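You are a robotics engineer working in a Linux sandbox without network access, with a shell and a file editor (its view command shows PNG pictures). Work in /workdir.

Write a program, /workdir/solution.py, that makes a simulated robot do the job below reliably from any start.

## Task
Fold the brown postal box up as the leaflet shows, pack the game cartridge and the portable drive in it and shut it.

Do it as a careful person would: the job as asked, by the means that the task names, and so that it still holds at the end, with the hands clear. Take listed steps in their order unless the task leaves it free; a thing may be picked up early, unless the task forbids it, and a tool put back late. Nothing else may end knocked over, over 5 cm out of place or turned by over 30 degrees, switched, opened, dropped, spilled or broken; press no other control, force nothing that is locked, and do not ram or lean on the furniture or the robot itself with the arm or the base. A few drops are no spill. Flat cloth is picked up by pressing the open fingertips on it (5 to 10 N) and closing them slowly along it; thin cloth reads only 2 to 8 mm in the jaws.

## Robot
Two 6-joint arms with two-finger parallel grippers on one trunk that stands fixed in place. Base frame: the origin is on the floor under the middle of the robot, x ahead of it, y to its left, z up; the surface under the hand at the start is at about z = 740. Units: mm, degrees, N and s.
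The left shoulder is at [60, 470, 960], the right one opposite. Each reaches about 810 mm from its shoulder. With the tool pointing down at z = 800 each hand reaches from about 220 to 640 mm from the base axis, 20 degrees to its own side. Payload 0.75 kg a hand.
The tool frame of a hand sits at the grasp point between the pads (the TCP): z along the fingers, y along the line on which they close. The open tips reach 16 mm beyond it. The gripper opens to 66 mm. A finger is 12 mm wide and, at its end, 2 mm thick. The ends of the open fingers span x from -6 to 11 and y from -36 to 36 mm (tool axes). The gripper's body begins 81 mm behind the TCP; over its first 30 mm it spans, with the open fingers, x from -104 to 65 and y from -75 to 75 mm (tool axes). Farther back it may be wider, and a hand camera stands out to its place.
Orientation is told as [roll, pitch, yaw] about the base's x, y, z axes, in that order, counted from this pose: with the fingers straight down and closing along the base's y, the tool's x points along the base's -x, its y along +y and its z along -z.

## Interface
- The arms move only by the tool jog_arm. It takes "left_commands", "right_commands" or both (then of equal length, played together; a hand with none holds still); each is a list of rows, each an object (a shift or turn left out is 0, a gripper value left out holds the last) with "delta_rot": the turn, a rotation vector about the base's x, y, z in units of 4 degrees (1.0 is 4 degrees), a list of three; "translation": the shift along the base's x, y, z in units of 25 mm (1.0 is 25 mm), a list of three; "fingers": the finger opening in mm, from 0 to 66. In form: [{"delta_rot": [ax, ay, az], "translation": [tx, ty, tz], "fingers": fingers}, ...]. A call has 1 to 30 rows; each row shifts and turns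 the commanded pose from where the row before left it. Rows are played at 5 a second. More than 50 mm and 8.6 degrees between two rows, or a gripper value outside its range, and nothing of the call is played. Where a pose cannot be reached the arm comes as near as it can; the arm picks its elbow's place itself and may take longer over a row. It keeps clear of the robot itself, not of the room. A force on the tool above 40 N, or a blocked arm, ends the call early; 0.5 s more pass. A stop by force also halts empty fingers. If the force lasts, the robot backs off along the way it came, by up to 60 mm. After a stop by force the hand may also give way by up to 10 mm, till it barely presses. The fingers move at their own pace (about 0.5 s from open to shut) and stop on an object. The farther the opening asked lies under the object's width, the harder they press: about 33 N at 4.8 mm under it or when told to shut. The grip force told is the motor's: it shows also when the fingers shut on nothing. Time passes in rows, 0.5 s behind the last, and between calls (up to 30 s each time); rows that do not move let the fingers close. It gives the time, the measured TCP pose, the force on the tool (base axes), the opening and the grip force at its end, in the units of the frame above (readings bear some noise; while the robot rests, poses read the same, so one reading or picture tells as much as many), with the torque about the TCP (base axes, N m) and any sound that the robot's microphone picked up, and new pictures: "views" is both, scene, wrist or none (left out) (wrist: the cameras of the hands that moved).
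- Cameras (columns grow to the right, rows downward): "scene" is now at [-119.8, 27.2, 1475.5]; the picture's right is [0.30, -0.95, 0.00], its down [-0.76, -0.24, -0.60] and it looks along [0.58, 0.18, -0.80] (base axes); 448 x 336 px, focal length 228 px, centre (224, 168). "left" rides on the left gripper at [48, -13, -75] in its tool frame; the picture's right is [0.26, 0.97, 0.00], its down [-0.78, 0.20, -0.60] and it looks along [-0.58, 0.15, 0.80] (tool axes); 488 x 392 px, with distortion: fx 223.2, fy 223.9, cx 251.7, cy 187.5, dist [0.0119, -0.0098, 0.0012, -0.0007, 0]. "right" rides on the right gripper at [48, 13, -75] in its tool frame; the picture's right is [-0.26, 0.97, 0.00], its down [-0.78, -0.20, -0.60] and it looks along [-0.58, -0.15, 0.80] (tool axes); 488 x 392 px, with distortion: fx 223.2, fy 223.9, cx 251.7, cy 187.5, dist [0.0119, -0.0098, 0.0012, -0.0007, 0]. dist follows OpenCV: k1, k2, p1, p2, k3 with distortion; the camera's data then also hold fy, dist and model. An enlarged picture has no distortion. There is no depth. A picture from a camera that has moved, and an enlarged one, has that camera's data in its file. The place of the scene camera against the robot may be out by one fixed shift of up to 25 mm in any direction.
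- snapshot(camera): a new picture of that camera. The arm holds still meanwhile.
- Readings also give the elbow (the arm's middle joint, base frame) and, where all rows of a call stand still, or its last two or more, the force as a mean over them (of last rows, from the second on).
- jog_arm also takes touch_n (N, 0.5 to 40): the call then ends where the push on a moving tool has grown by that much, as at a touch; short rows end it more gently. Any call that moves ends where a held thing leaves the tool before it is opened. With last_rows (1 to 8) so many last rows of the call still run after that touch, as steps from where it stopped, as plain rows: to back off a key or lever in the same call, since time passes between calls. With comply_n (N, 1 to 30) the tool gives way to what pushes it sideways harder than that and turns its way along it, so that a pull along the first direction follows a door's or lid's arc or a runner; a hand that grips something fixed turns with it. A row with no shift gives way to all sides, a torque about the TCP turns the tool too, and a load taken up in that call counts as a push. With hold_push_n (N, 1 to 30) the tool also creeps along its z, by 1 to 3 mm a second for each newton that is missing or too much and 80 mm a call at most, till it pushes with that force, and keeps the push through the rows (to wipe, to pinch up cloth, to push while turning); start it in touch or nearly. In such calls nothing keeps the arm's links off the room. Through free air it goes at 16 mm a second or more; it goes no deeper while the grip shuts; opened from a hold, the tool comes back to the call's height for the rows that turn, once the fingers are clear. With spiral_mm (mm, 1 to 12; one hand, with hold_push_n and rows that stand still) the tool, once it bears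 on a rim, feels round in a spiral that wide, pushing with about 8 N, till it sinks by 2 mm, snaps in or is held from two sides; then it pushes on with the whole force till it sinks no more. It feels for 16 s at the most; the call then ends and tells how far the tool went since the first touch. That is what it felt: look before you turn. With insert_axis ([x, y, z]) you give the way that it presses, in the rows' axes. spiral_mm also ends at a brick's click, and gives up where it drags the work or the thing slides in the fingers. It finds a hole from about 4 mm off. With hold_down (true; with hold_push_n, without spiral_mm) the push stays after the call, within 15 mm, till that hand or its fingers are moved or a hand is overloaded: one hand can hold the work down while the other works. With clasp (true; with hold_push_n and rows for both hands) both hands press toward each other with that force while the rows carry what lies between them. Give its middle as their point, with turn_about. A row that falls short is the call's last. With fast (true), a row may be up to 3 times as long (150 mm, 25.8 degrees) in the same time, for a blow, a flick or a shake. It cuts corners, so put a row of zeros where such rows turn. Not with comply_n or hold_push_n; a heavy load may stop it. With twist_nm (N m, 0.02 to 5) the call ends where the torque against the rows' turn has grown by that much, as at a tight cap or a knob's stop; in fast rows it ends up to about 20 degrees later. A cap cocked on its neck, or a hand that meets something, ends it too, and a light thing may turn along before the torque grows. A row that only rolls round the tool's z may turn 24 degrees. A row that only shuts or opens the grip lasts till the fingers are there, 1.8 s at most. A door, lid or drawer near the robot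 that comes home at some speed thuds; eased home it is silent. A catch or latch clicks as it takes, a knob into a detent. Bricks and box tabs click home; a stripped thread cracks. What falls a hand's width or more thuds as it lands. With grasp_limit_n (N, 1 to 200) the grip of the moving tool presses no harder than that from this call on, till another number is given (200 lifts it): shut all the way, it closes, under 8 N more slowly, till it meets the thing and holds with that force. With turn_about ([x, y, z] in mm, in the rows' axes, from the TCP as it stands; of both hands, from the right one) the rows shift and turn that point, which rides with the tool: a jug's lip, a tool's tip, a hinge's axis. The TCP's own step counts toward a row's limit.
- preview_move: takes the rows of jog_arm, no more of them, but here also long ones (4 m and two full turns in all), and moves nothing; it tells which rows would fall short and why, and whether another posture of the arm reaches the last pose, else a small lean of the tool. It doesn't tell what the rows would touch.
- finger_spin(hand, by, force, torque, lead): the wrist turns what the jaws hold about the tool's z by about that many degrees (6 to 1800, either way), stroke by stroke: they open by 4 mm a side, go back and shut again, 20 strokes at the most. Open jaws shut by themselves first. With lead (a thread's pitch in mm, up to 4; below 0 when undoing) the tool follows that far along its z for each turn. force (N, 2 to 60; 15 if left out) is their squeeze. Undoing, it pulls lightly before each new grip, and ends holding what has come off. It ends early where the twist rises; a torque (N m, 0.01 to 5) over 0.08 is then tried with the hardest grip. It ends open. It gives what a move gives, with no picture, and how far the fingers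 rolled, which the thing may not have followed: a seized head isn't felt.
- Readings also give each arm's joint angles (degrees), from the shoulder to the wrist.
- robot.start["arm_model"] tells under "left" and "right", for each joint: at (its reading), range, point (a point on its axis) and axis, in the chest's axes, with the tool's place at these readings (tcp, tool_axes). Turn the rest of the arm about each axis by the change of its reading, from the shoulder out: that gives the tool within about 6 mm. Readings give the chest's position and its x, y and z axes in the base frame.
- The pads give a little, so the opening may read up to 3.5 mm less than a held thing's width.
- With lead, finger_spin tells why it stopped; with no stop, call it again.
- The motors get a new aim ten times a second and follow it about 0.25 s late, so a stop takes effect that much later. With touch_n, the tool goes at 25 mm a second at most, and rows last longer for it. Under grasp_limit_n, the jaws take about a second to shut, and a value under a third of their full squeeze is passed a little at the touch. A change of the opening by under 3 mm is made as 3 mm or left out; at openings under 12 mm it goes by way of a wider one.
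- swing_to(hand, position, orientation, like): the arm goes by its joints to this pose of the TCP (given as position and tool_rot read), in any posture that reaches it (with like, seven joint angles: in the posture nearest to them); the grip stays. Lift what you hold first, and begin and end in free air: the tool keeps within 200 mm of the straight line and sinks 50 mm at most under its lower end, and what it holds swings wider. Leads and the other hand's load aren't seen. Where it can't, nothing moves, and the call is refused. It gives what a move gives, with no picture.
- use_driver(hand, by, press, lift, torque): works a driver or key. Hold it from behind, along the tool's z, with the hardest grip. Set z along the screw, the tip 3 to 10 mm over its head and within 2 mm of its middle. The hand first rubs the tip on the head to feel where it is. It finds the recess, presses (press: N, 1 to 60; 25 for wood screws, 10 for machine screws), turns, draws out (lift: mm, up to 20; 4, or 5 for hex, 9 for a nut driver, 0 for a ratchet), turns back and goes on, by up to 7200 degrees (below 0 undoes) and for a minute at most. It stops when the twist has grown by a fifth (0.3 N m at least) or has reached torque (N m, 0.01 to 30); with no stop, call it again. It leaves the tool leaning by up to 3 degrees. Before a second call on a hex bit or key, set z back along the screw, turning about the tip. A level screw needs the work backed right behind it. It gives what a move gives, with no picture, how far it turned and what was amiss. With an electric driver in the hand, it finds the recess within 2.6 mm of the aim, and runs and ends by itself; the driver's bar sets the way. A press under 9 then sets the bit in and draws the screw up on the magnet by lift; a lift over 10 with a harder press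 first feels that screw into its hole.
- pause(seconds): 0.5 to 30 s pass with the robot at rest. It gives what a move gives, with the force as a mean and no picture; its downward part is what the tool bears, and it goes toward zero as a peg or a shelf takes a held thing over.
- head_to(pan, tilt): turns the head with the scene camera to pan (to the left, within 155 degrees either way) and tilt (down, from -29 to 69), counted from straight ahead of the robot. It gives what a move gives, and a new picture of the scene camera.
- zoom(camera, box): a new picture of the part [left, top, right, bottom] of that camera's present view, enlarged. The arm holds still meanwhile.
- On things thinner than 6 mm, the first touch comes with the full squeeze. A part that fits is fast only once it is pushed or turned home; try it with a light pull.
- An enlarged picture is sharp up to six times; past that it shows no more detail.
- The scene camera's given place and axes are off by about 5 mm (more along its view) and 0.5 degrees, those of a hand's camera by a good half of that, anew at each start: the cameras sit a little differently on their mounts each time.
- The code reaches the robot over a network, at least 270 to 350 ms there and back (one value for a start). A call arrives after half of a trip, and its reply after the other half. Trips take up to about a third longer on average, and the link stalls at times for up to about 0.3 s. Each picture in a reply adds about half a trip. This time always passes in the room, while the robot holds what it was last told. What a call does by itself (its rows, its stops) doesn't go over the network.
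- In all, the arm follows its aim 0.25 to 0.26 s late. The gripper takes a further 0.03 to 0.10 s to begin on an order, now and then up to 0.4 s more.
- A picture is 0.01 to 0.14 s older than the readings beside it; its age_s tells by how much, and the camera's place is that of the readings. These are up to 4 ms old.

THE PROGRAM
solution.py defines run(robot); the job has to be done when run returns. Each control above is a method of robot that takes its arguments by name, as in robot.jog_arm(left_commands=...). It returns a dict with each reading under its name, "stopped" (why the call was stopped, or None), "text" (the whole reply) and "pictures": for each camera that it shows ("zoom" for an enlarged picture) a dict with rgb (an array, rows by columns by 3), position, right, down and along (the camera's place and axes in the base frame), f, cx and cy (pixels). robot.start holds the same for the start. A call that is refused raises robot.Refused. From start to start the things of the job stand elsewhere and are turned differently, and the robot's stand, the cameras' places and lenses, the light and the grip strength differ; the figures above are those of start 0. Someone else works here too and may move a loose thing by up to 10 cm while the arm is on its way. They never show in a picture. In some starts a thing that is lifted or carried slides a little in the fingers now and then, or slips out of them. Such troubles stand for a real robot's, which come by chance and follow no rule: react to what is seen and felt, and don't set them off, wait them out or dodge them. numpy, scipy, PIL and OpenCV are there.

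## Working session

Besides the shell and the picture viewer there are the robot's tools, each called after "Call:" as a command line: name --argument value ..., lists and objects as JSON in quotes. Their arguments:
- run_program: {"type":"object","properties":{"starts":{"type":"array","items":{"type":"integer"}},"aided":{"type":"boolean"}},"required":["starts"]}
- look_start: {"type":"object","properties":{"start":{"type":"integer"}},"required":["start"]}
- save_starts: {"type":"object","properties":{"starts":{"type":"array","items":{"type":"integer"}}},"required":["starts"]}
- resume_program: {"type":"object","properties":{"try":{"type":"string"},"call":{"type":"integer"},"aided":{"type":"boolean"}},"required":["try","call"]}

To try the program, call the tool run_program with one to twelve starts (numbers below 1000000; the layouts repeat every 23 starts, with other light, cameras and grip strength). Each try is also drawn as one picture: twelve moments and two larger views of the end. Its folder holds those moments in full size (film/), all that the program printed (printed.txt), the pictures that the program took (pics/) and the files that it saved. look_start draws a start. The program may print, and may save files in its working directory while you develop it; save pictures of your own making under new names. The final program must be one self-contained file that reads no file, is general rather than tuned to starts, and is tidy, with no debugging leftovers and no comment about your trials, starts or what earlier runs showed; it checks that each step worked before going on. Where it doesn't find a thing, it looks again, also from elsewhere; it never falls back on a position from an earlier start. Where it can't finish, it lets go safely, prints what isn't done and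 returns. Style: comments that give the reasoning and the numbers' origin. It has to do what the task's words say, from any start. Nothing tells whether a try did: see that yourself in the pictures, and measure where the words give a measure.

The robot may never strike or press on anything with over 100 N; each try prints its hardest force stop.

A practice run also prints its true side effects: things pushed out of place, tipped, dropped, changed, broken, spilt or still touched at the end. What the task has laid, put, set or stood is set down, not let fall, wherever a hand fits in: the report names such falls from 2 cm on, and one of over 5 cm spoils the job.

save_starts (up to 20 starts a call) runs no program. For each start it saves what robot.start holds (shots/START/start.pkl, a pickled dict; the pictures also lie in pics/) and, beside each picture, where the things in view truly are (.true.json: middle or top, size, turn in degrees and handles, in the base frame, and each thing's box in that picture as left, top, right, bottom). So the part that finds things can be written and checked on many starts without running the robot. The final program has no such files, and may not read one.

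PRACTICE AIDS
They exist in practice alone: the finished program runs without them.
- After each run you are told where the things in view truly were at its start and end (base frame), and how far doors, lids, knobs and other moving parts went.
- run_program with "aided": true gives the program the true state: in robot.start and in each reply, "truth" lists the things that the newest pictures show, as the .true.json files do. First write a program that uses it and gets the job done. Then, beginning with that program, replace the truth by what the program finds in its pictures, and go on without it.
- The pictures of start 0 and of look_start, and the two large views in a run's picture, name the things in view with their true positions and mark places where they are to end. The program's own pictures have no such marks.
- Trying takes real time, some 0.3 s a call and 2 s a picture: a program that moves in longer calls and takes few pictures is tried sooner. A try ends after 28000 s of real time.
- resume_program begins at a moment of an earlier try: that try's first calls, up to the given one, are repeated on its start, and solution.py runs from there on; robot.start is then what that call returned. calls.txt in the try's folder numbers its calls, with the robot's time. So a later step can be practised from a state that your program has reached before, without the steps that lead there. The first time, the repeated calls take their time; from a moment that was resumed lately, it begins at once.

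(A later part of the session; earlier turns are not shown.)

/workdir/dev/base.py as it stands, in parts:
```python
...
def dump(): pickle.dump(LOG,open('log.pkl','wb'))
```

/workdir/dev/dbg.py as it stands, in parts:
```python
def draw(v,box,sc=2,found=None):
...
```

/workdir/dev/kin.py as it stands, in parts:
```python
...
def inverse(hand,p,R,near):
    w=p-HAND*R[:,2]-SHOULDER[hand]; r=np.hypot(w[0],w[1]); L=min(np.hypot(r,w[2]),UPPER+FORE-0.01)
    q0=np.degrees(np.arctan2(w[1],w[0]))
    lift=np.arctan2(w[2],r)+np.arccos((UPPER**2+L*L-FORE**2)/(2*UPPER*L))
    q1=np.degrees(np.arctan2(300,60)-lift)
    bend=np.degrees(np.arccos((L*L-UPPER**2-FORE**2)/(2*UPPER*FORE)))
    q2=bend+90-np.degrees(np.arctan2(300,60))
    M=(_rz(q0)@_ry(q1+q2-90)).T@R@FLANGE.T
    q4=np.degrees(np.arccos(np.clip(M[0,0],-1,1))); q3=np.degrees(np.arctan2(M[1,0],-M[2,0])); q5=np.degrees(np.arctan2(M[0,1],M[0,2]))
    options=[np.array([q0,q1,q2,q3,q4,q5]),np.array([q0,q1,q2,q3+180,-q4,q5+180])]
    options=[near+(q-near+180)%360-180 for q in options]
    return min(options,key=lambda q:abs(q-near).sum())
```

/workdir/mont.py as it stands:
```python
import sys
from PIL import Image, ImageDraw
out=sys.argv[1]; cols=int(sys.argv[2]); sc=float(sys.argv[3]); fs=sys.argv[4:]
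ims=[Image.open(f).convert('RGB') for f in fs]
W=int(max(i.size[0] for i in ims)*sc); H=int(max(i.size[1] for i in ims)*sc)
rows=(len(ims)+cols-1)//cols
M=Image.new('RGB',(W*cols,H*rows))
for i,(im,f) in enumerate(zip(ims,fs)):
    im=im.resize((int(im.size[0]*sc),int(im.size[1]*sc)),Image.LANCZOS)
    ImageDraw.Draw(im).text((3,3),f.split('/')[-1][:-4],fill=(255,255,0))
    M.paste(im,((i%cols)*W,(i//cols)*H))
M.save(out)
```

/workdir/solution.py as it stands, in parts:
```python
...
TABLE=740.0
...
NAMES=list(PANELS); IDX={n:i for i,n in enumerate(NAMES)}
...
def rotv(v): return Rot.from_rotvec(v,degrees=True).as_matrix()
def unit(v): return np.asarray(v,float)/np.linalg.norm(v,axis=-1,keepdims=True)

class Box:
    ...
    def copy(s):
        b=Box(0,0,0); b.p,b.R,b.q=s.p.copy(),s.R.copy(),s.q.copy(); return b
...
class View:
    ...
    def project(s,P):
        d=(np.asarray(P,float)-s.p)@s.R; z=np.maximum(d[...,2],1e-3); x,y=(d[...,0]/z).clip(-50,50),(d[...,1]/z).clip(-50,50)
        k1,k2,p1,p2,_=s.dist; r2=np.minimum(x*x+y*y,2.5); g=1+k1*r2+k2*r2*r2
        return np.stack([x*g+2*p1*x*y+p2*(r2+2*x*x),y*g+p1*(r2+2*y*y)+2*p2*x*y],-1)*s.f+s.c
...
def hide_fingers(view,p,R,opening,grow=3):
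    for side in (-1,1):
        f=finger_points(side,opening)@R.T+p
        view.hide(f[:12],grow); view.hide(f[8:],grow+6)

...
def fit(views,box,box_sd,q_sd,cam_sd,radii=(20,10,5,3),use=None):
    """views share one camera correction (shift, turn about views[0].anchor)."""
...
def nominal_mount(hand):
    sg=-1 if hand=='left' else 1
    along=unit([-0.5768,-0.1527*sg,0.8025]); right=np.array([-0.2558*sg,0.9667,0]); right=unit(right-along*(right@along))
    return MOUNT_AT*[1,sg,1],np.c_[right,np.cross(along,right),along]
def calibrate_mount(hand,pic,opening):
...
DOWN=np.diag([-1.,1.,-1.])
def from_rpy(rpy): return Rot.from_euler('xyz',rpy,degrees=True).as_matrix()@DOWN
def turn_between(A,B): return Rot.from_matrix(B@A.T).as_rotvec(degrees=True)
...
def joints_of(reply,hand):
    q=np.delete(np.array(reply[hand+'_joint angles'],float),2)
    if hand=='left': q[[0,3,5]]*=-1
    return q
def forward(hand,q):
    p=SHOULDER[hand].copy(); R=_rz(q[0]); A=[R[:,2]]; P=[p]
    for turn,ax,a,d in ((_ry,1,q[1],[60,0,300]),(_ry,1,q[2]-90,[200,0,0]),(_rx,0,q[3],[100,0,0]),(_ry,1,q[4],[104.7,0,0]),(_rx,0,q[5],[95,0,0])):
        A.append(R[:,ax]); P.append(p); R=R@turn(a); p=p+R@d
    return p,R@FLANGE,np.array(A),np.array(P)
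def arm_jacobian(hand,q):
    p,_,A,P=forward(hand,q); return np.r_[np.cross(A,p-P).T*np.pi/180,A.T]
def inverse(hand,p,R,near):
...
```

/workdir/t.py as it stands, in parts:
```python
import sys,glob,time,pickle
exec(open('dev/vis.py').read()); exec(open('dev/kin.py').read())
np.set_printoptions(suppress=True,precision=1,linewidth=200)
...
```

View /workdir/pics/a.png

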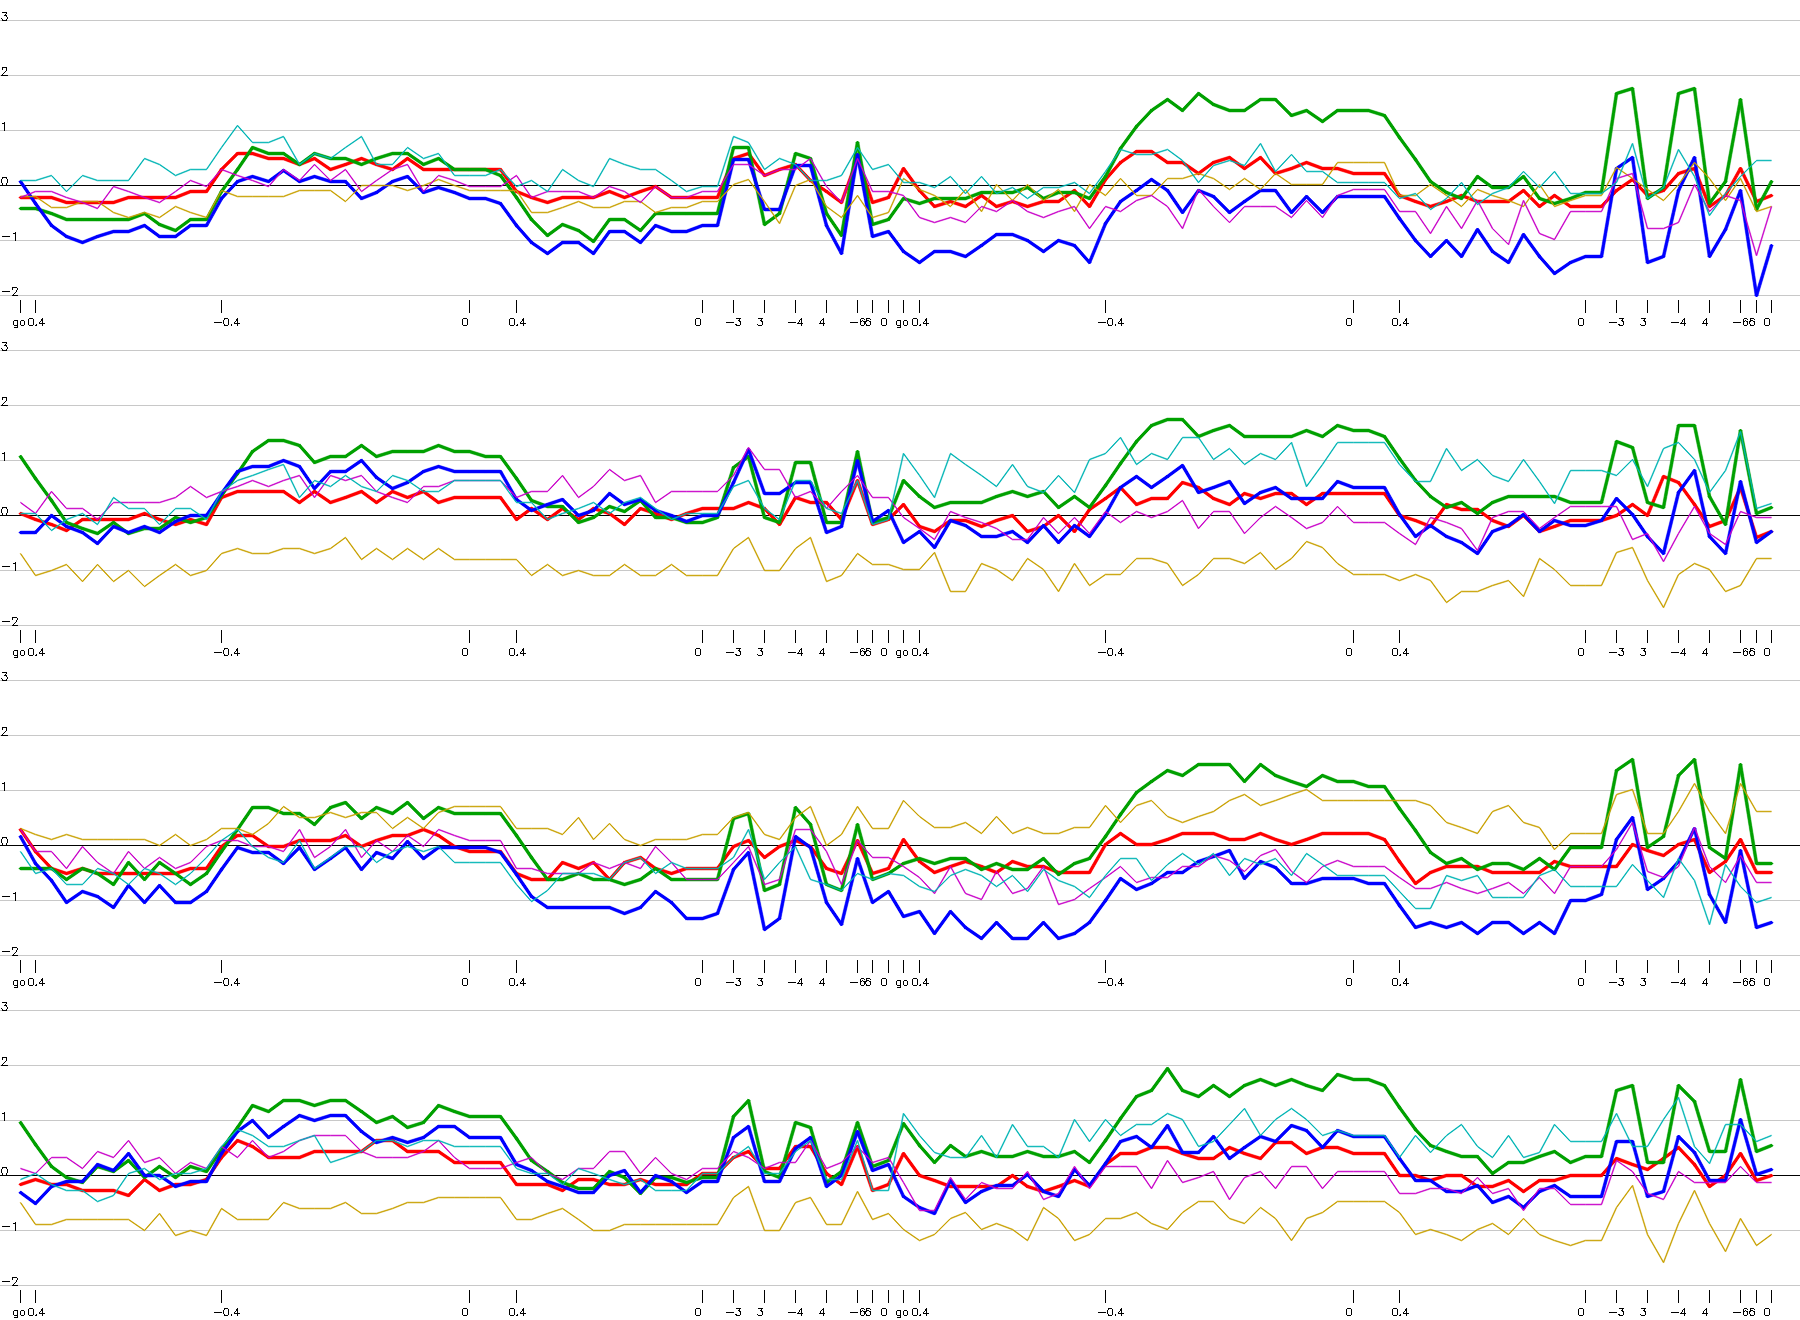

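```bash
cd /workdir; cat > dev/ctl.py <<'E'
FRICTION=np.array([0.3,0.68,0.5,0.2,0.2,0.25])
TIP=np.array([3.2,0,16.])
class Halted(Exception): pass
def tool_axes(point,close):
    z=unit(point); y=unit(np.asarray(close,float)-z*(z@close)); return np.c_[np.cross(y,z),y,z]
def tcp_for(tip,R,side=0,opening=0):
    return np.asarray(tip,float)-R@(TIP+[0,side*opening/2,0])
def blend(a,b,t):
    return a[0]+t*(b[0]-a[0]),rotv(t*turn_between(a[1],b[1]))@a[1]
class Hand:
    def __init__(s,name,reply):
        s.name=name; s.offset=np.zeros(6); s.shift=np.zeros(3); s.local=np.zeros(6); s.mount=nominal_mount(name)
        s.read(reply); s.cmd=s.told; s.bias=np.zeros(6); s.sense=np.zeros(6); s.goal=s.q.copy(); s.grip=66.
    def read(s,reply):
        s.told=np.array(reply[s.name+'_position'],float),from_rpy(reply[s.name+'_tool_rot'])
        s.q=joints_of(reply,s.name); q=inverse(s.name,*s.told,s.q)
        if abs(q-s.q).max()<0.6: s.q=(s.q+q)/2
        s.opening=reply[s.name+'_gripper_width']; s.force=np.array(reply[s.name+'_ft_force']); s.squeeze=reply[s.name+'_gripper_force']
    def pose_at(s,q):
        p,R,_,_=forward(s.name,q+s.offset); return p+s.shift+s.local[:3],rotv(s.local[3:])@R
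    @property
    def pose(s): return s.pose_at(s.q)
    def tip(s,side=0):
        p,R=s.pose; return p+R@(TIP+[0,side*s.opening/2,0])
    def joints_for(s,p,R,near=None):
        near=s.q if near is None else near
        return inverse(s.name,p-s.shift-s.local[:3],rotv(-s.local[3:])@R,near+s.offset)-s.offset
    def rows(s,qs,grips):
        rows=[]; prev=s.q
        for q,g in zip(qs,grips):
            s.sense=np.clip(s.sense+(q-prev)/0.1,-1,1) if rows else np.clip(s.sense+np.sign(q-prev)*np.maximum(abs(q-prev)-0.06,0)/0.08,-1,1); prev=q
            p,R,_,_=forward(s.name,q+s.bias+FRICTION*s.sense)
            d,w=p-s.cmd[0],turn_between(s.cmd[1],R); k=min(1,49/(np.linalg.norm(d)+1e-9),8.5/(np.linalg.norm(w)+1e-9)); d,w=d*k,w*k
            s.cmd=(s.cmd[0]+d,rotv(w)@s.cmd[1]); row={'translation':(d/25).tolist(),'delta_rot':(w/4).tolist()}
            if g is not None: row['fingers']=s.grip=float(np.clip(g,0,66))
            rows.append(row)
        s.goal=prev
        return rows
    def learn(s,gain=0.7):
        s.bias=np.clip(s.bias+gain*np.clip(s.goal-s.q,-1,1),-2.5,2.5)
class Rig:
    def __init__(s,robot):
        s.robot=robot; s.calls=0; s.hands={n:Hand(n,robot.start) for n in('left','right')}; s.left,s.right=s.hands['left'],s.hands['right']; s.last=robot.start
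    def call(s,name,**k):
        r=getattr(s.robot,name)(**k); s.calls+=1
        if 'left_position' in r:
            for h in s.hands.values(): h.read(r)
            s.last=r
        return r
    def play(s,hand,qs,grips=None,learn=True,**k):
        grips=[None]*len(qs) if grips is None else list(grips)
        for i in range(0,len(qs),30):
            final=i+30>=len(qs)
            r=s.call('jog_arm',**{hand.name+'_commands':hand.rows(qs[i:i+30],grips[i:i+30])},**{a:b for a,b in k.items() if final or a!='views'})
            trouble=r['stopped'] or next((f'{a}: {b}' for a,b in r.items() if 'out of reach' in a),None)
            if trouble:
                hand.cmd=hand.told; hand.sense[:]=0; raise Halted(trouble)
            if learn: hand.learn()
        return r
    def follow(s,hand,poses,grips=None,**k):
        qs=[]; q=hand.q
        for p,R in poses: q=hand.joints_for(p,R,q); qs.append(q)
        return s.play(hand,qs,grips,**k)
    def line(s,hand,p,R=None,grip=None,step=25,turn=6,**k):
        a=hand.pose; b=(np.asarray(p,float),a[1] if R is None else R)
        n=int(max(np.linalg.norm(b[0]-a[0])/step,np.linalg.norm(turn_between(a[1],b[1]))/turn))+1
        return s.follow(hand,[blend(a,b,(i+1)/n) for i in range(n)],[grip]*n,**k)
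    def swing(s,hand,p,R,grip=None,**k):
        q=hand.joints_for(np.asarray(p,float),R); n=1
        while True:
            qs=np.linspace(hand.q,q,n+1); P=[forward(hand.name,x)[:2] for x in qs]
            if all(np.linalg.norm(b[0]-a[0])<36 and np.linalg.norm(turn_between(a[1],b[1]))<7.2 for a,b in zip(P,P[1:])): break
            n+=1
        return s.play(hand,qs[1:],[grip]*n,**k)
    def settle(s,hand,p,R,tol=1.0,tries=3):
        for _ in range(tries):
            if np.linalg.norm(hand.pose[0]-p)<tol: break
            s.follow(hand,[(p,R)])
    def wrist_view(s,hand,reply=None):
        reply=reply or s.call('snapshot',camera=hand.name)
        v=View(reply['pictures'][hand.name]); p,R=hand.pose
        v.p,v.R,v.anchor=p+R@hand.mount[0],R@hand.mount[1],p.copy(); hide_fingers(v,p,R,hand.opening)
        return v
    def calibrate(s,hand,box,poses,free_box):
        seen=[]
        for p,R in poses:
            s.swing(hand,p,R,grip=66); r=s.call('snapshot',camera=hand.name)
            if not seen:
                *hand.mount,quality,_=calibrate_mount(hand.name,r['pictures'][hand.name],hand.opening)
            v=s.wrist_view(hand,r); first=not seen
            _,info=fit([v],box,np.zeros(6),np.zeros(len(NAMES)),[12,12,12,4,4,4] if first else [4,4,4,2,2,2],(45,30,18,10,5,3) if first else (20,10,5,3))
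            seen.append((hand.q.copy(),v.anchor,v.R@hand.mount[1].T,np.hypot(info['sd'][-6:],[.4,.4,.4,.15,.15,.15])))
            x=np.r_[hand.offset,hand.shift]; prior=np.array([1,1,1,2.5,2.5,2.5,15,15,15.])
            for _ in range(3):
                H=np.diag(1/prior**2); g=-x/prior**2
                for q,p,R,sd in seen:
                    pf,Rf,_,_=forward(hand.name,q+x[:6]); J=np.c_[arm_jacobian(hand.name,q+x[:6]),np.eye(6)[:,:3]]/sd[:,None]
                    e=np.r_[p-pf-x[6:],turn_between(Rf,R)]/sd; H+=J.T@J; g+=J.T@e
                x=x+np.linalg.solve(H,g)
            hand.offset,hand.shift=x[:6],x[6:]
            log('cal',hand.name,info['n'],info['share'],x,e*sd)
    def look(s,hand,box,box_sd=(2,2,1),q_sd=None,radii=(14,8,4,3),cam_sd=(1,1,1,.4,.4,.4),tag=''):
        v=s.wrist_view(hand); qs=np.zeros(len(NAMES))
        for n,sd in (q_sd or {}).items(): qs[IDX[n]]=sd
        new,info=fit([v],box,[box_sd[0],box_sd[1],0,0,0,box_sd[2]],qs,cam_sd,radii)
        hand.local+=info['x'][-6:]
        show(tag,v,new,info)
        return new
E
cat > dev/devtools.py <<'E'
import pickle,base64,zlib,time
np.set_printoptions(suppress=True,precision=1,linewidth=200)
RIG=None; _LOG=open('log.txt','w')
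def _fmt(a): return '%.2f'%a if isinstance(a,(float,np.floating)) else str(a)
def log(*a): print('[%d]'%(RIG.calls if RIG else 0),*[_fmt(x) for x in a],file=_LOG,flush=True)
def say(*a): log(*a); print('[%d]'%(RIG.calls if RIG else 0),*[_fmt(x) for x in a])
def angles(box): return ' '.join('%s=%.0f'%(n.replace(' ','_'),a) for n,a in zip(NAMES,box.q) if abs(a)>0.5)
def truth(r=None):
    r=r or RIG.lastpic; T=r.get('truth') or []
    if isinstance(T,dict): T=T.get('things',[])
    return ' '.join(('%s=%.0f'%(t['name'][17:].replace(' ','_'),t['now']) if 'now' in t else 'box=%s,%.0f,tilt%s'%([int(c) for c in t['centre']],t['yaw'],t.get('tilt'))) for t in T if t['name'].startswith('brown') and (abs(t.get('now',0))>0 or t['name']=='brown postal box'))
def show(tag,v,box,info):
    cv2.imwrite('v%03d_%s.png'%(RIG.calls,tag),draw(v,box,1)[...,::-1])
    log('see',tag,info['n'],info['share'],box.p[:2],box.yaw,angles(box),'cam',info['x'][-6:],'| T',truth())
class Spy:
    def __init__(s,robot): s._r=robot; s.start=robot.start; s.Refused=robot.Refused
    def __getattr__(s,n):
        f=getattr(s._r,n)
        def g(**k):
            r=f(**k)
            if r.get('pictures') and RIG: RIG.lastpic={'truth':r.get('truth')}
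            for a in r:
                if 'sound' in a or 'hear' in a or 'micro' in a: log('SOUND',a,r[a])
            return r
        return g
def checkpoint(name,**extra):
    d={k:v for k,v in RIG.__dict__.items() if k not in('robot','last')}
    enc=lambda o:('H',o.__dict__) if isinstance(o,Hand) else ('B',o.__dict__) if isinstance(o,Box) else o
    d={k:enc(v) for k,v in d.items() if k!='hands'}
    pickle.dump((d,{k:enc(v) for k,v in extra.items()}),open('ck_%s.pkl'%name,'wb')); log('CHECKPOINT',name,RIG.calls)
def restore(rig,blob):
    d,extra=pickle.loads(zlib.decompress(base64.b64decode(blob)))
    def dec(o):
        if isinstance(o,tuple) and len(o)==2 and isinstance(o[0],str) and o[0] in 'HB' and isinstance(o[1],dict):
            x=object.__new__(Hand if o[0]=='H' else Box); x.__dict__.update(o[1]); return x
        return o
    rig.__dict__.update({k:dec(v) for k,v in d.items()}); rig.hands={'left':rig.left,'right':rig.right}
    return {k:dec(v) for k,v in extra.items()}
def rep(h,box,tag=''):
    p,R=h.pose; loc=lambda P:box.R.T@(P-[*box.p[:2],TABLE])
    log(tag,h.name,'tip-',loc(h.tip(-1)),'tip+',loc(h.tip(1)),'z',(box.R.T@R[:,2]).round(2).tolist(),'err',p-h.pose_at(h.goal)[0],'F',h.force,'g',h.opening,h.squeeze)
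def scene_shot(P,half,tag=''):
    v=RIG.scene_cam; u,w=v.project(np.array(P,float)) if False else (None,None)
E
cat > build.py <<'E'
import sys,base64,zlib
main=sys.argv[1]; src=''.join(open(f'dev/{f}.py').read()+'\n' for f in ('vis','kin','ctl','dbg','devtools'))
ck=None
if len(sys.argv)>2:
    import pickle
    raw=open(sys.argv[2],'rb').read(); ck=base64.b64encode(zlib.compress(raw)).decode(); print('resume at call',pickle.loads(raw)[0]['calls'])
open('solution.py','w').write(src+f'CK={ck!r}\n'+open(f'dev/{main}.py').read())
E
cat > dev/p1.py <<'E'
def run(robot):
    global RIG
    robot=Spy(robot); RIG=rig=Rig(robot); L,Rt=rig.left,rig.right
    if CK: box=restore(rig,CK)['box']
    else:
        box=Box(403,299,-0.3)
        rig.line(Rt,[350,-300,1050],DOWN)
        rig.calibrate(L,box,[(np.array(p,float),from_rpy(r)) for p,r in (([420,300,900],[0,20,0]),([450,200,840],[0,10,70]),([470,330,820],[-10,0,-80]),([480,300,820],[0,-15,80]))],False)
        checkpoint('cal',box=box)
    ex,ey,ez=box.R.T
    def pose(xa,za,lean,g):
        R=tool_axes(-ez*np.cos(np.radians(lean))+ex*np.sin(np.radians(lean)),-ex)
        return tcp_for([*(box.p+ex*xa)[:2],TABLE+za],R,1,g),R
    rig.line(L,*pose(79,25,-2.5,66),grip=66); box=rig.look(L,box,tag='above'); rep(L,box)
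    rig.line(L,*pose(79,8,-2.5,66),step=4); rep(L,box); rig.settle(L,*pose(79,8,-2.5,66)); rep(L,box); box=rig.look(L,box,tag='low')
    rig.line(L,*pose(79,-5,-2.5,66),step=3,learn=False); rep(L,box,'press'); box=rig.look(L,box,tag='press'); rep(L,box)
    for g in (58,52):
        rig.follow(L,[pose(79,-5,-2.5,g)]*3,[g]*3,learn=False); rep(L,box,'close'); box=rig.look(L,box,tag='close',q_sd={'side+':3})
    for a0,a1 in ((-2.5,8),(8,18),(18,30),(30,42)):
        rig.follow(L,[pose(79,-5,a,50) for a in np.linspace(a0,a1,5)[1:]],[50]*4,learn=False); rep(L,box,'lean'); box['side+']+=a1-a0; box=rig.look(L,box,tag='lean',q_sd={'side+':8},radii=(25,14,8,4,3))
    rig.follow(L,[pose(79,-5,42,66)]*3,[66]*3,learn=False); rep(L,box,'open'); box=rig.look(L,box,tag='open',q_sd={'side+':15},radii=(40,25,14,8,4,3))
    rig.call('pause',seconds=3); box=rig.look(L,box,tag='wait',q_sd={'side+':15},radii=(25,14,8,4,3))
    checkpoint('end',box=box)
E
python3 build.py p1
```

```text
(no output)
```

Call:
run_program --starts '[20]' --aided true

```text
start 20: the program crashed; ended at 20 s after 8 calls; force stops 0; side effects: none; picture: runs/009_start20/film.png
truly, at the start (base frame, mm): brown postal box middle [403.0, 299.0, 741.0], turned 0.0 degrees; game cartridge middle [425.0, 71.0, 748.0], turned 82.0 degrees; brown postal box inside top [403.0, 301.0, 743.0], turned 0.0 degrees; portable drive middle [379.0, -37.0, 748.0], turned 175.0 degrees; video lead middle [310.0, -130.0, 743.0]; brown postal box inner wall middle [402.0, 156.0, 741.0], turned to 0.0 degrees (shut 90.0, open 0.0); brown postal box back wall middle [403.0, 387.0, 741.0], turned to -0.0 degrees (shut 90.0, open 0.0); brown postal box left front ear middle [292.0, 209.0, 741.0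], turned to -0.0 degrees (shut 90.0, open 0.0); brown postal box lid middle [404.0, 470.0, 741.0], turned to -0.0 degrees (shut 90.0, open 0.0); brown postal box left back ear middle [293.0, 387.0, 741.0], turned to 0.0 degrees (shut 90.0, open 0.0); brown postal box left lid wing middle [304.0, 473.0, 741.0], turned to 0.0 degrees (shut 90.0, open 0.0); brown postal box wall top middle [402.0, 183.0, 741.0], turned to -0.0 degrees (shut 90.0, open 0.0); video plug middle [430.0, -102.0, 745.0], turned -90.0 degrees; brown postal box front wall middle [403.0, 211.0, 741.0], turned to -0.0 degrees (shut 90.0, open 0.0); brown postal box left side middle [292.0, 299.0, 741.0], turned to -0.0 degrees (shut 90.0, open 0.0); brown postal box lid flap middle [404.0, 549.0, 741.0], turned to 0.0 degrees (shut 90.0, open 0.0)
truly, at the end (base frame, mm): brown postal box middle [403.0, 299.0, 741.0], turned 0.0 degrees; game cartridge middle [425.0, 71.0, 748.0], turned 82.0 degrees; brown postal box inside top [403.0, 301.0, 743.0], turned 0.0 degrees; portable drive middle [379.0, -37.0, 748.0], turned 175.0 degrees; brown postal box right side middle [514.0, 298.0, 741.0], turned to -0.0 degrees (shut 90.0, open 0.0); brown postal box right back ear middle [514.0, 386.0, 741.0], turned to 0.0 degrees (shut 90.0, open 0.0); brown postal box back wall middle [403.0, 387.0, 741.0], turned to -0.0 degrees (shut 90.0, open 0.0); brown postal box right front ear middle [513.0, 208.0, 741.0], turned to -0.0 degrees (shut 90.0, open 0.0); brown postal box front wall middle [403.0, 211.0, 741.0], turned to -0.0 degrees (shut 90.0, open 0.0); brown postal box wall top middle [402.0, 183.0, 741.0], turned to -0.0 degrees (shut 90.0, open 0.0); brown postal box right lid wing middle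 [503.0, 473.0, 741.0], turned to 0.0 degrees (shut 90.0, open 0.0); brown postal box inner wall middle [402.0, 156.0, 741.0], turned to 0.0 degrees (shut 90.0, open 0.0); brown postal box lid middle [404.0, 470.0, 741.0], turned to -0.0 degrees (shut 90.0, open 0.0); brown postal box left side middle [292.0, 299.0, 741.0], turned to -0.0 degrees (shut 90.0, open 0.0); brown postal box left back ear middle [293.0, 387.0, 741.0], turned to 0.0 degrees (shut 90.0, open 0.0); brown postal box left front ear middle [292.0, 209.0, 741.0], turned to -0.0 degrees (shut 90.0, open 0.0)
truly, parts that move: brown postal box inner wall turns from 90 (shut) to 0 (open) degrees: 0 at the start, 0 to 0 on the way, 0 at the end; brown postal box back wall turns from 90 (shut) to 0 (open) degrees: -0 at the start, -0 to -0 on the way, -0 at the end; brown postal box left front ear turns from 90 (shut) to 0 (open) degrees: -0 at the start, -0 to -0 on the way, -0 at the end; brown postal box lid turns from 90 (shut) to 0 (open) degrees: -0 at the start, -0 to -0 on the way, -0 at the end; brown postal box left back ear turns from 90 (shut) to 0 (open) degrees: 0 at the start, 0 to 0 on the way, 0 at the end; brown postal box left lid wing turns from 90 (shut) to 0 (open) degrees: 0 at the start, 0 to 0 on the way, 0 at the end; brown postal box wall top turns from 90 (shut) to 0 (open) degrees: -0 at the start, -0 to -0 on the way, -0 at the end; brown postal box front wall turns from 90 (shut) to 0 (open) degrees: -0 at the start, -0 to -0 on the way, -0 at the end
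Traceback (most recent call last):
  File "solution.py", line 452, in run
    rig.calibrate(L,box,[(np.array(p,float),from_rpy(r)) for p,r in (([420,300,900],[0,20,0]),([450,200,840],[0,10,70]),([470,330,820],[-10,0,-80]),([480,300,820],[0,-15,80]))],False)
    ~~~~~~~~~~~~~^^^^^^^^^^^^^^^^^^^^^^^^^^^^^^^^^^^^^^^^^^^^^^^^^^^^^^^^^^^^^^^^^^^^^^^^^^^^^^^^^^^^^^^^^^^^^^^^^^^^^^^^^^^^^^^^^^^^^^^^^^^^^^^^^^^^^^^^^^^^^^^^^^^^^^^^^^^^^^^^^^^^^^
  File "solution.py", line 363, in calibrate
    s.swing(hand,p,R,grip=66); r=s.call('snapshot',camera=hand.name)
    ~~~~~~~^^^^^^^^^^^^^^^^^^
  File "solution.py", line 350, in swing
    return s.play(hand,qs[1:],[grip]*n,**k)
           ~~~~~~^^^^^^^^^^^^^^^^^^^^^^^^^^
  File "solution.py", line 333, in play
    hand.cmd=hand.told; hand.sense[:]=0; raise Halted(trouble)
                                         ^^^^^^^^^^^^^^^^^^^^^
<run_path>.Halted: left hand out of reach, approached as far as the arm can: row 18 (row 18: joint 6 at its end (1 is at the shoulder); short by 1.0 mm and 4.0 degrees)
```

```bash
cd /workdir; cat > last.sh <<'E'
#!/bin/bash
# usage: last.sh [cols] [scale] [glob]
D=$(ls -dt runs/*/ | head -1); echo $D; cat $D/log.txt | cut -c1-${W:-260}
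python3 mont.py pics/a.png ${1:-4} ${2:-1} $D/${3:-v*.png}
E
chmod +x last.sh; ./last.sh
```

```text
runs/009_start20/
[3] cal left 400 0.99 [-0.1  0.3  0.2  0.8  2.1  0.9  7.9 -0.1  2. ] [ 0. -0.  0.  0.  0. -0.]
[5] cal left 475 1.00 [-0.  -0.1  1.   0.7  1.8  1.  10.8 -0.7  2.6] [ 0.2  0.2  0.3 -0.1  0.1 -0. ]
[7] cal left 240 0.98 [-0.1 -0.2  1.3  0.8  1.7  1.  12.1 -1.   3.1] [ 0.  -0.3  0.2  0.4  0.1 -0.3]Traceback (most recent call last):
  File "/workdir/mont.py", line 4, in <module>
    ims=[Image.open(f).convert('RGB') for f in fs]
         ~~~~~~~~~~^^^
    fp = builtins.open(filename, "rb")
FileNotFoundError: [Errno 2] No such file or directory: 'runs/009_start20//v*.png'
```

```bash
cd /workdir; python3 - <<'E'
s=open('dev/kin.py').read()
s=s.replace("""    options=[near+(q-near+180)%360-180 for q in options]
    return min(options,key=lambda q:abs(q-near).sum())""","""    options=[(q+180)%360-180 for q in options]
    return min(options,key=lambda q:abs(q-near)@[1,1,1,3,1,1])""")
open('dev/kin.py','w').write(s)
E
python3 build.py p1
```

```text
(no output)
```

Call:
run_program --starts '[20]' --aided true

```text
start 20: the program crashed; ended at 43 s after 29 calls; force stops 0; side effects: parcel is still touched; picture: runs/010_start20/film.png
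truly, at the start (base frame, mm): brown postal box middle [403.0, 299.0, 741.0], turned 0.0 degrees; game cartridge middle [425.0, 71.0, 748.0], turned 82.0 degrees; brown postal box inside top [403.0, 301.0, 743.0], turned 0.0 degrees; portable drive middle [379.0, -37.0, 748.0], turned 175.0 degrees; video lead middle [310.0, -130.0, 743.0]; brown postal box inner wall middle [402.0, 156.0, 741.0], turned to 0.0 degrees (shut 90.0, open 0.0); brown postal box back wall middle [403.0, 387.0, 741.0], turned to -0.0 degrees (shut 90.0, open 0.0); brown postal box left front ear middle [292.0, 209.0, 741.0], turned to -0.0 degrees (shut 90.0, open 0.0); brown postal box lid middle [404.0, 470.0, 741.0], turned to -0.0 degrees (shut 90.0, open 0.0); brown postal box left back ear middle [293.0, 387.0, 741.0], turned to 0.0 degrees (shut 90.0, open 0.0); brown postal box left lid wing middle [304.0, 473.0, 741.0], turned to 0.0 degrees (shut 90.0, open 0.0); brown postal box wall top middle [402.0, 183.0, 741.0], turned to -0.0 degrees (shut 90.0, open 0.0); video plug middle [430.0, -102.0, 745.0], turned -90.0 degrees; brown postal box front wall middle [403.0, 211.0, 741.0], turned to -0.0 degrees (shut 90.0, open 0.0); brown postal box left side middle [292.0, 299.0, 741.0], turned to -0.0 degrees (shut 90.0, open 0.0); brown postal box lid flap middle [404.0, 549.0, 741.0], turned to 0.0 degrees (shut 90.0, open 0.0)
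truly, at the end (base frame, mm): brown postal box middle [410.0, 295.0, 741.0], turned 0.0 degrees; game cartridge middle [425.0, 71.0, 748.0], turned 82.0 degrees; brown postal box inside top [410.0, 297.0, 743.0], turned 0.0 degrees; portable drive middle [379.0, -37.0, 748.0], turned 175.0 degrees; brown postal box right side middle [521.0, 296.0, 742.0], turned to 0.3 degrees (shut 90.0, open 0.0); brown postal box right back ear middle [520.0, 383.0, 742.0], turned to 0.1 degrees (shut 90.0, open 0.0); brown postal box right front ear middle [521.0, 206.0, 742.0], turned to 0.0 degrees (shut 90.0, open 0.0); brown postal box back wall middle [410.0, 383.0, 742.0], turned to 0.0 degrees (shut 90.0, open 0.0); brown postal box front wall middle [411.0, 207.0, 742.0], turned to 0.0 degrees (shut 90.0, open 0.0); brown postal box wall top middle [411.0, 179.0, 742.0], turned to -0.0 degrees (shut 90.0, open 0.0); brown postal box right lid wing middle [509.0, 470.0, 742.0], turned to 0.0 degrees (shut 90.0, open 0.0); brown postal box inner wall middle [411.0, 153.0, 742.0], turned to -0.0 degrees (shut 90.0, open 0.0); brown postal box lid middle [409.0, 466.0, 742.0], turned to -0.0 degrees (shut 90.0, open 0.0); brown postal box left side middle [300.0, 295.0, 742.0], turned to -0.0 degrees (shut 90.0, open 0.0); brown postal box left back ear middle [299.0, 382.0, 742.0], turned to 0.1 degrees (shut 90.0, open 0.0); brown postal box left front ear middle [300.0, 205.0, 742.0], turned to -0.0 degrees (shut 90.0, open 0.0)
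truly, parts that move: brown postal box inner wall turns from 90 (shut) to 0 (open) degrees: 0 at the start, 0 to 0 on the way, -0 at the end; brown postal box back wall turns from 90 (shut) to 0 (open) degrees: -0 at the start, -0 to 0.1 on the way, 0 at the end; brown postal box left front ear turns from 90 (shut) to 0 (open) degrees: -0 at the start, -0 to -0 on the way, -0 at the end; brown postal box lid turns from 90 (shut) to 0 (open) degrees: -0 at the start, -0 to -0 on the way, -0 at the end; brown postal box left back ear turns from 90 (shut) to 0 (open) degrees: 0 at the start, 0 to 0.1 on the way, 0.1 at the end; brown postal box left lid wing turns from 90 (shut) to 0 (open) degrees: 0 at the start, 0 to 0 on the way, 0 at the end; brown postal box wall top turns from 90 (shut) to 0 (open) degrees: -0 at the start, -0 to -0 on the way, -0 at the end; brown postal box front wall turns from 90 (shut) to 0 (open) degrees: -0 at the start, -0 to -0 on the way, 0 at the end
Traceback (most recent call last):
  File "solution.py", line 464, in run
    rig.follow(L,[pose(79,-5,a,50) for a in np.linspace(a0,a1,5)[1:]],[50]*4,learn=False); rep(L,box,'lean'); box['side+']+=a1-a0; box=rig.look(L,box,tag='lean',q_sd={'side+':8},radii=(25,14,8,4,3))
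    ~~~~~~~~~~^^^^^^^^^^^^^^^^^^^^^^^^^^^^^^^^^^^^^^^^^^^^^^^^^^^^^^^^^^^^^^^^^^^^^^^^^^^
  File "solution.py", line 339, in follow
    return s.play(hand,qs,grips,**k)
           ~~~~~~^^^^^^^^^^^^^^^^^^^
  File "solution.py", line 333, in play
    hand.cmd=hand.told; hand.sense[:]=0; raise Halted(trouble)
                                         ^^^^^^^^^^^^^^^^^^^^^
<run_path>.Halted: left hand out of reach, approached as far as the arm can: row 1 (row 1: joint 6 at its end (1 is at the shoulder); short by 13.0 mm and 1.0 degrees)
```

```bash
cd /workdir; ./last.sh
```

```text
runs/010_start20/
[3] cal left 404 0.98 [-0.1  0.3  0.2  0.9  2.1  0.9  7.7 -0.3  2.3] [ 0. -0.  0.  0.  0. -0.]
[5] cal left 474 1.00 [-0.1  0.   0.7  0.8  1.9  1.1  9.8 -0.3  2.2] [ 0.1  0.2  0.  -0.1  0.1 -0. ]
[7] cal left 244 0.99 [-0.3 -0.4  1.1  0.8  1.9  0.8 12.3  0.2  1.5] [ 0.1 -0.4  0.5  0.4  0.  -0. ]
[9] cal left 242 0.99 [-0.3 -0.6  1.   0.8  2.2  0.8 12.  -0.2 -0.8] [-0.3 -0.2  0.5 -0.1  0.1  0.3]
[9] CHECKPOINT cal 9
[11] see above 250 0.94 [402.2 299.8] -0.41  cam [ 0.2 -0.2 -0.2 -0.4 -0.1  0.1] | T box=[403, 299, 741],0,tilt0
[11]  left tip- [146.2   1.7  22.4] tip+ [80.4  1.1 24.9] z [-0.04, 0.0, -1.0] err [0.3 2.1 0.3] F [-9.4  3.5  2.7] g 65.90 0.00
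[12]  left tip- [147.9   0.1   7.9] tip+ [82.  -0.5 10. ] z [-0.03, -0.0, -1.0] err [ 2.8 -0.4  2.4] F [0.7 0.4 4.5] g 65.90 0.00
[15]  left tip- [146.3   0.2   6.4] tip+ [80.5 -0.1  9. ] z [-0.04, -0.0, -1.0] err [ 1.3 -0.2  1.1] F [-1.1  0.1 -5.4] g 65.90 0.10
[16] see low 243 0.93 [402.7 298.8] -0.44  cam [-0.1  0.3  0.3  0.2  0.2 -0.1] | T box=[403, 299, 741],0,tilt0
[17] press left tip- [147.7   0.6   0.6] tip+ [81.8  0.5  2.9] z [-0.04, -0.0, -1.0] err [2.7 0.3 8.2] F [-10.3   4.2  11.1] g 65.90 0.10
[18] see press 236 0.94 [403.  298.6] -0.47  cam [-0.1  0.   0.4  0.   0.  -0. ] | T box=[403, 299, 741],0,tilt0
[18]  left tip- [147.4   0.9   1. ] tip+ [81.5  0.8  3.3] z [-0.04, -0.0, -1.0] err [2.7 0.3 8.2] F [-10.3   4.2  11.1] g 65.90 0.10
[19] close left tip- [142.5   0.4   1.6] tip+ [84.5  0.2  3.3] z [-0.03, -0.01, -1.0] err [ 5.3 -0.   8.7] F [ 9.6 -1.2 10.9] g 58.00 0.10
[20] see close 234 0.94 [405.3 298. ] -0.33  cam [-0.6  0.2  0.2 -0.   0.  -0.1] | T box=[406, 298, 741],0,tilt0 right_side=0 right_back_ear=0 back_wall=0
[21] close left tip- [135.1   0.8   2. ] tip+ [82.4  0.6  3.7] z [-0.03, -0.0, -1.0] err [3.6 0.7 9. ] F [ 5.5  0.5 13.4] g 52.80 1.90
[22] see close 227 0.94 [405.9 297.7] -0.29 side+=1 cam [-0.2  0.1  0.1 -0.1  0.  -0. ] | T box=[406, 298, 741],0,tilt0 right_side=0 right_back_ear=0 back_wall=0 left_back_ear=0
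[23] lean left tip- [131.8   0.4  11.5] tip+ [82.1  0.4  4. ] z [0.15, 0.0, -0.99] err [3.1 0.4 9.3] F [ 7.1 -1.2  4.1] g 50.20 1.10
[24] see lean 219 0.94 [406.4 297.5] -0.28 side+=1 cam [-0.1  0.1  0.1  0.  -0.  -0. ] | T box=[407, 297, 741],0,tilt0 right_side=0 right_back_ear=0 left_back_ear=0
[25] lean left tip- [130.4  -0.   20.8] tip+ [83.  -0.5  4.7] z [0.32, 0.0, -0.95] err [ 3.7 -0.3 10. ] F [ 4.8 -1.4  4.3] g 50.00 0.60
[26] see lean 208 0.96 [407.7 296.5] -0.17 side+=1 cam [-0.3  0.3 -0.2  0.  -0.  -0.1] | T box=[409, 296, 741],0,tilt0 right_side=0 right_back_ear=0 left_back_ear=0
[27] lean left tip- [124.6  -0.2  29.6] tip+ [82.3 -0.8  5.2] z [0.5, -0.0, -0.87] err [ 2.8 -0.2  9.9] F [ 7.8 -2.6 -1.1] g 48.80 0.10
[28] see lean 198 0.96 [408.7 295.5] -0.03 side+=1 cam [-0.2  0.3 -0.1  0.2  0.  -0.1] | T box=[410, 295, 741],0,tilt0 right_side=0 right_back_ear=0 left_back_ear=0
```

View /workdir/pics/a.png

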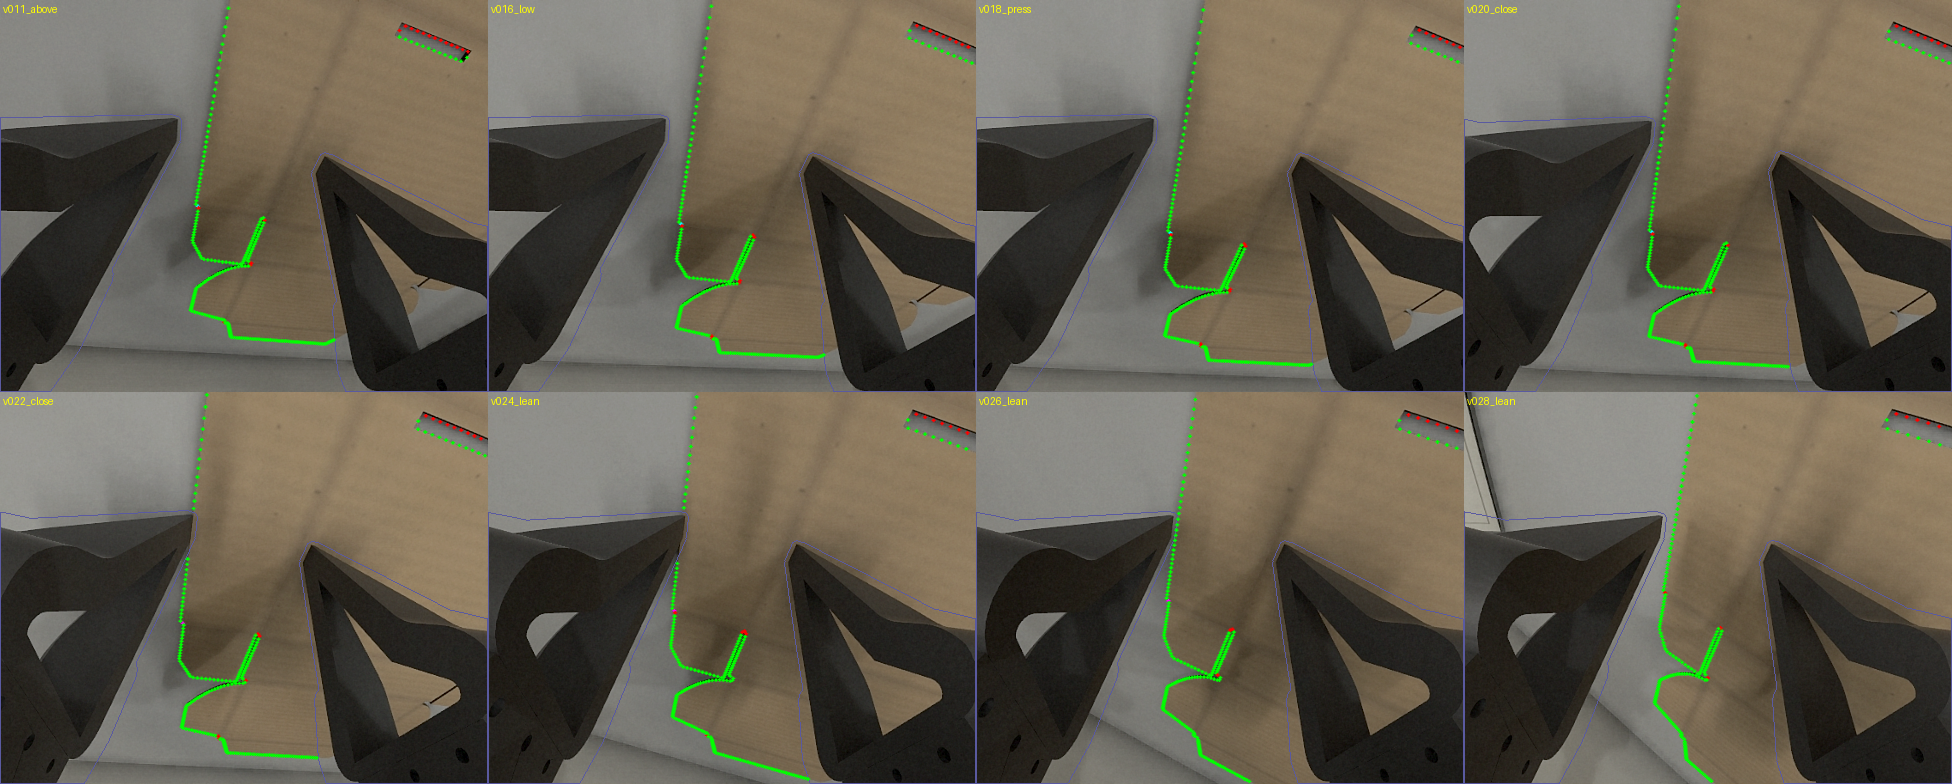

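```bash
cd /workdir; cat > dev/p1.py <<'E'
def run(robot):
    global RIG
    robot=Spy(robot); RIG=rig=Rig(robot); L,Rt=rig.left,rig.right
    box=restore(rig,CK)['box']
    def pose(xa,za,lean,g):
        ex,ey,ez=box.R.T
        R=tool_axes(-ez*np.cos(np.radians(lean))+ex*np.sin(np.radians(lean)),ex)
        return tcp_for([*(box.p+ex*xa)[:2],TABLE+za],R,-1,g),R
    rig.swing(L,*pose(75,60,-2.5,66),grip=66)
    rig.line(L,*pose(75,15,-2.5,66),grip=66); box=rig.look(L,box,tag='above'); rep(L,box)
    rig.line(L,*pose(75,6,-2.5,66),step=4); rep(L,box)
    Z=-14
    rig.line(L,*pose(75,Z,-2.5,66),step=3,learn=False); rep(L,box,'press')
    for g in (60,56,52):
        rig.follow(L,[pose(75,Z,-2.5,max(g,58))]*3,[g]*3,learn=False); rep(L,box,'close')
    box=rig.look(L,box,tag='close',q_sd={'side+':3}); rep(L,box)
    for a0,a1 in ((-2.5,2),(2,8),(8,18),(18,30)):
        rig.follow(L,[pose(75,Z,a,56) for a in np.linspace(a0,a1,5)[1:]],[50]*4,learn=False); rep(L,box,'lean'); box['side+']+=a1-a0; box=rig.look(L,box,tag='lean',q_sd={'side+':8},radii=(25,14,8,4,3))
    rig.follow(L,[pose(75,Z,30,66)]*3,[66]*3,learn=False); rep(L,box,'open'); box=rig.look(L,box,tag='open',q_sd={'side+':15},radii=(40,25,14,8,4,3))
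    checkpoint('end',box=box)
E
sed -i "s/abs(t.get('now',0))>0 or/abs(t.get('now',0))>0.6 or/; s/'%s=%.0f'%(t\['name'\]\[17:\]/'%s=%.1f'%(t['name'][17:]/" dev/devtools.py
python3 build.py p1 runs/010_start20/ck_cal.pkl
```

```text
resume at call 9
```

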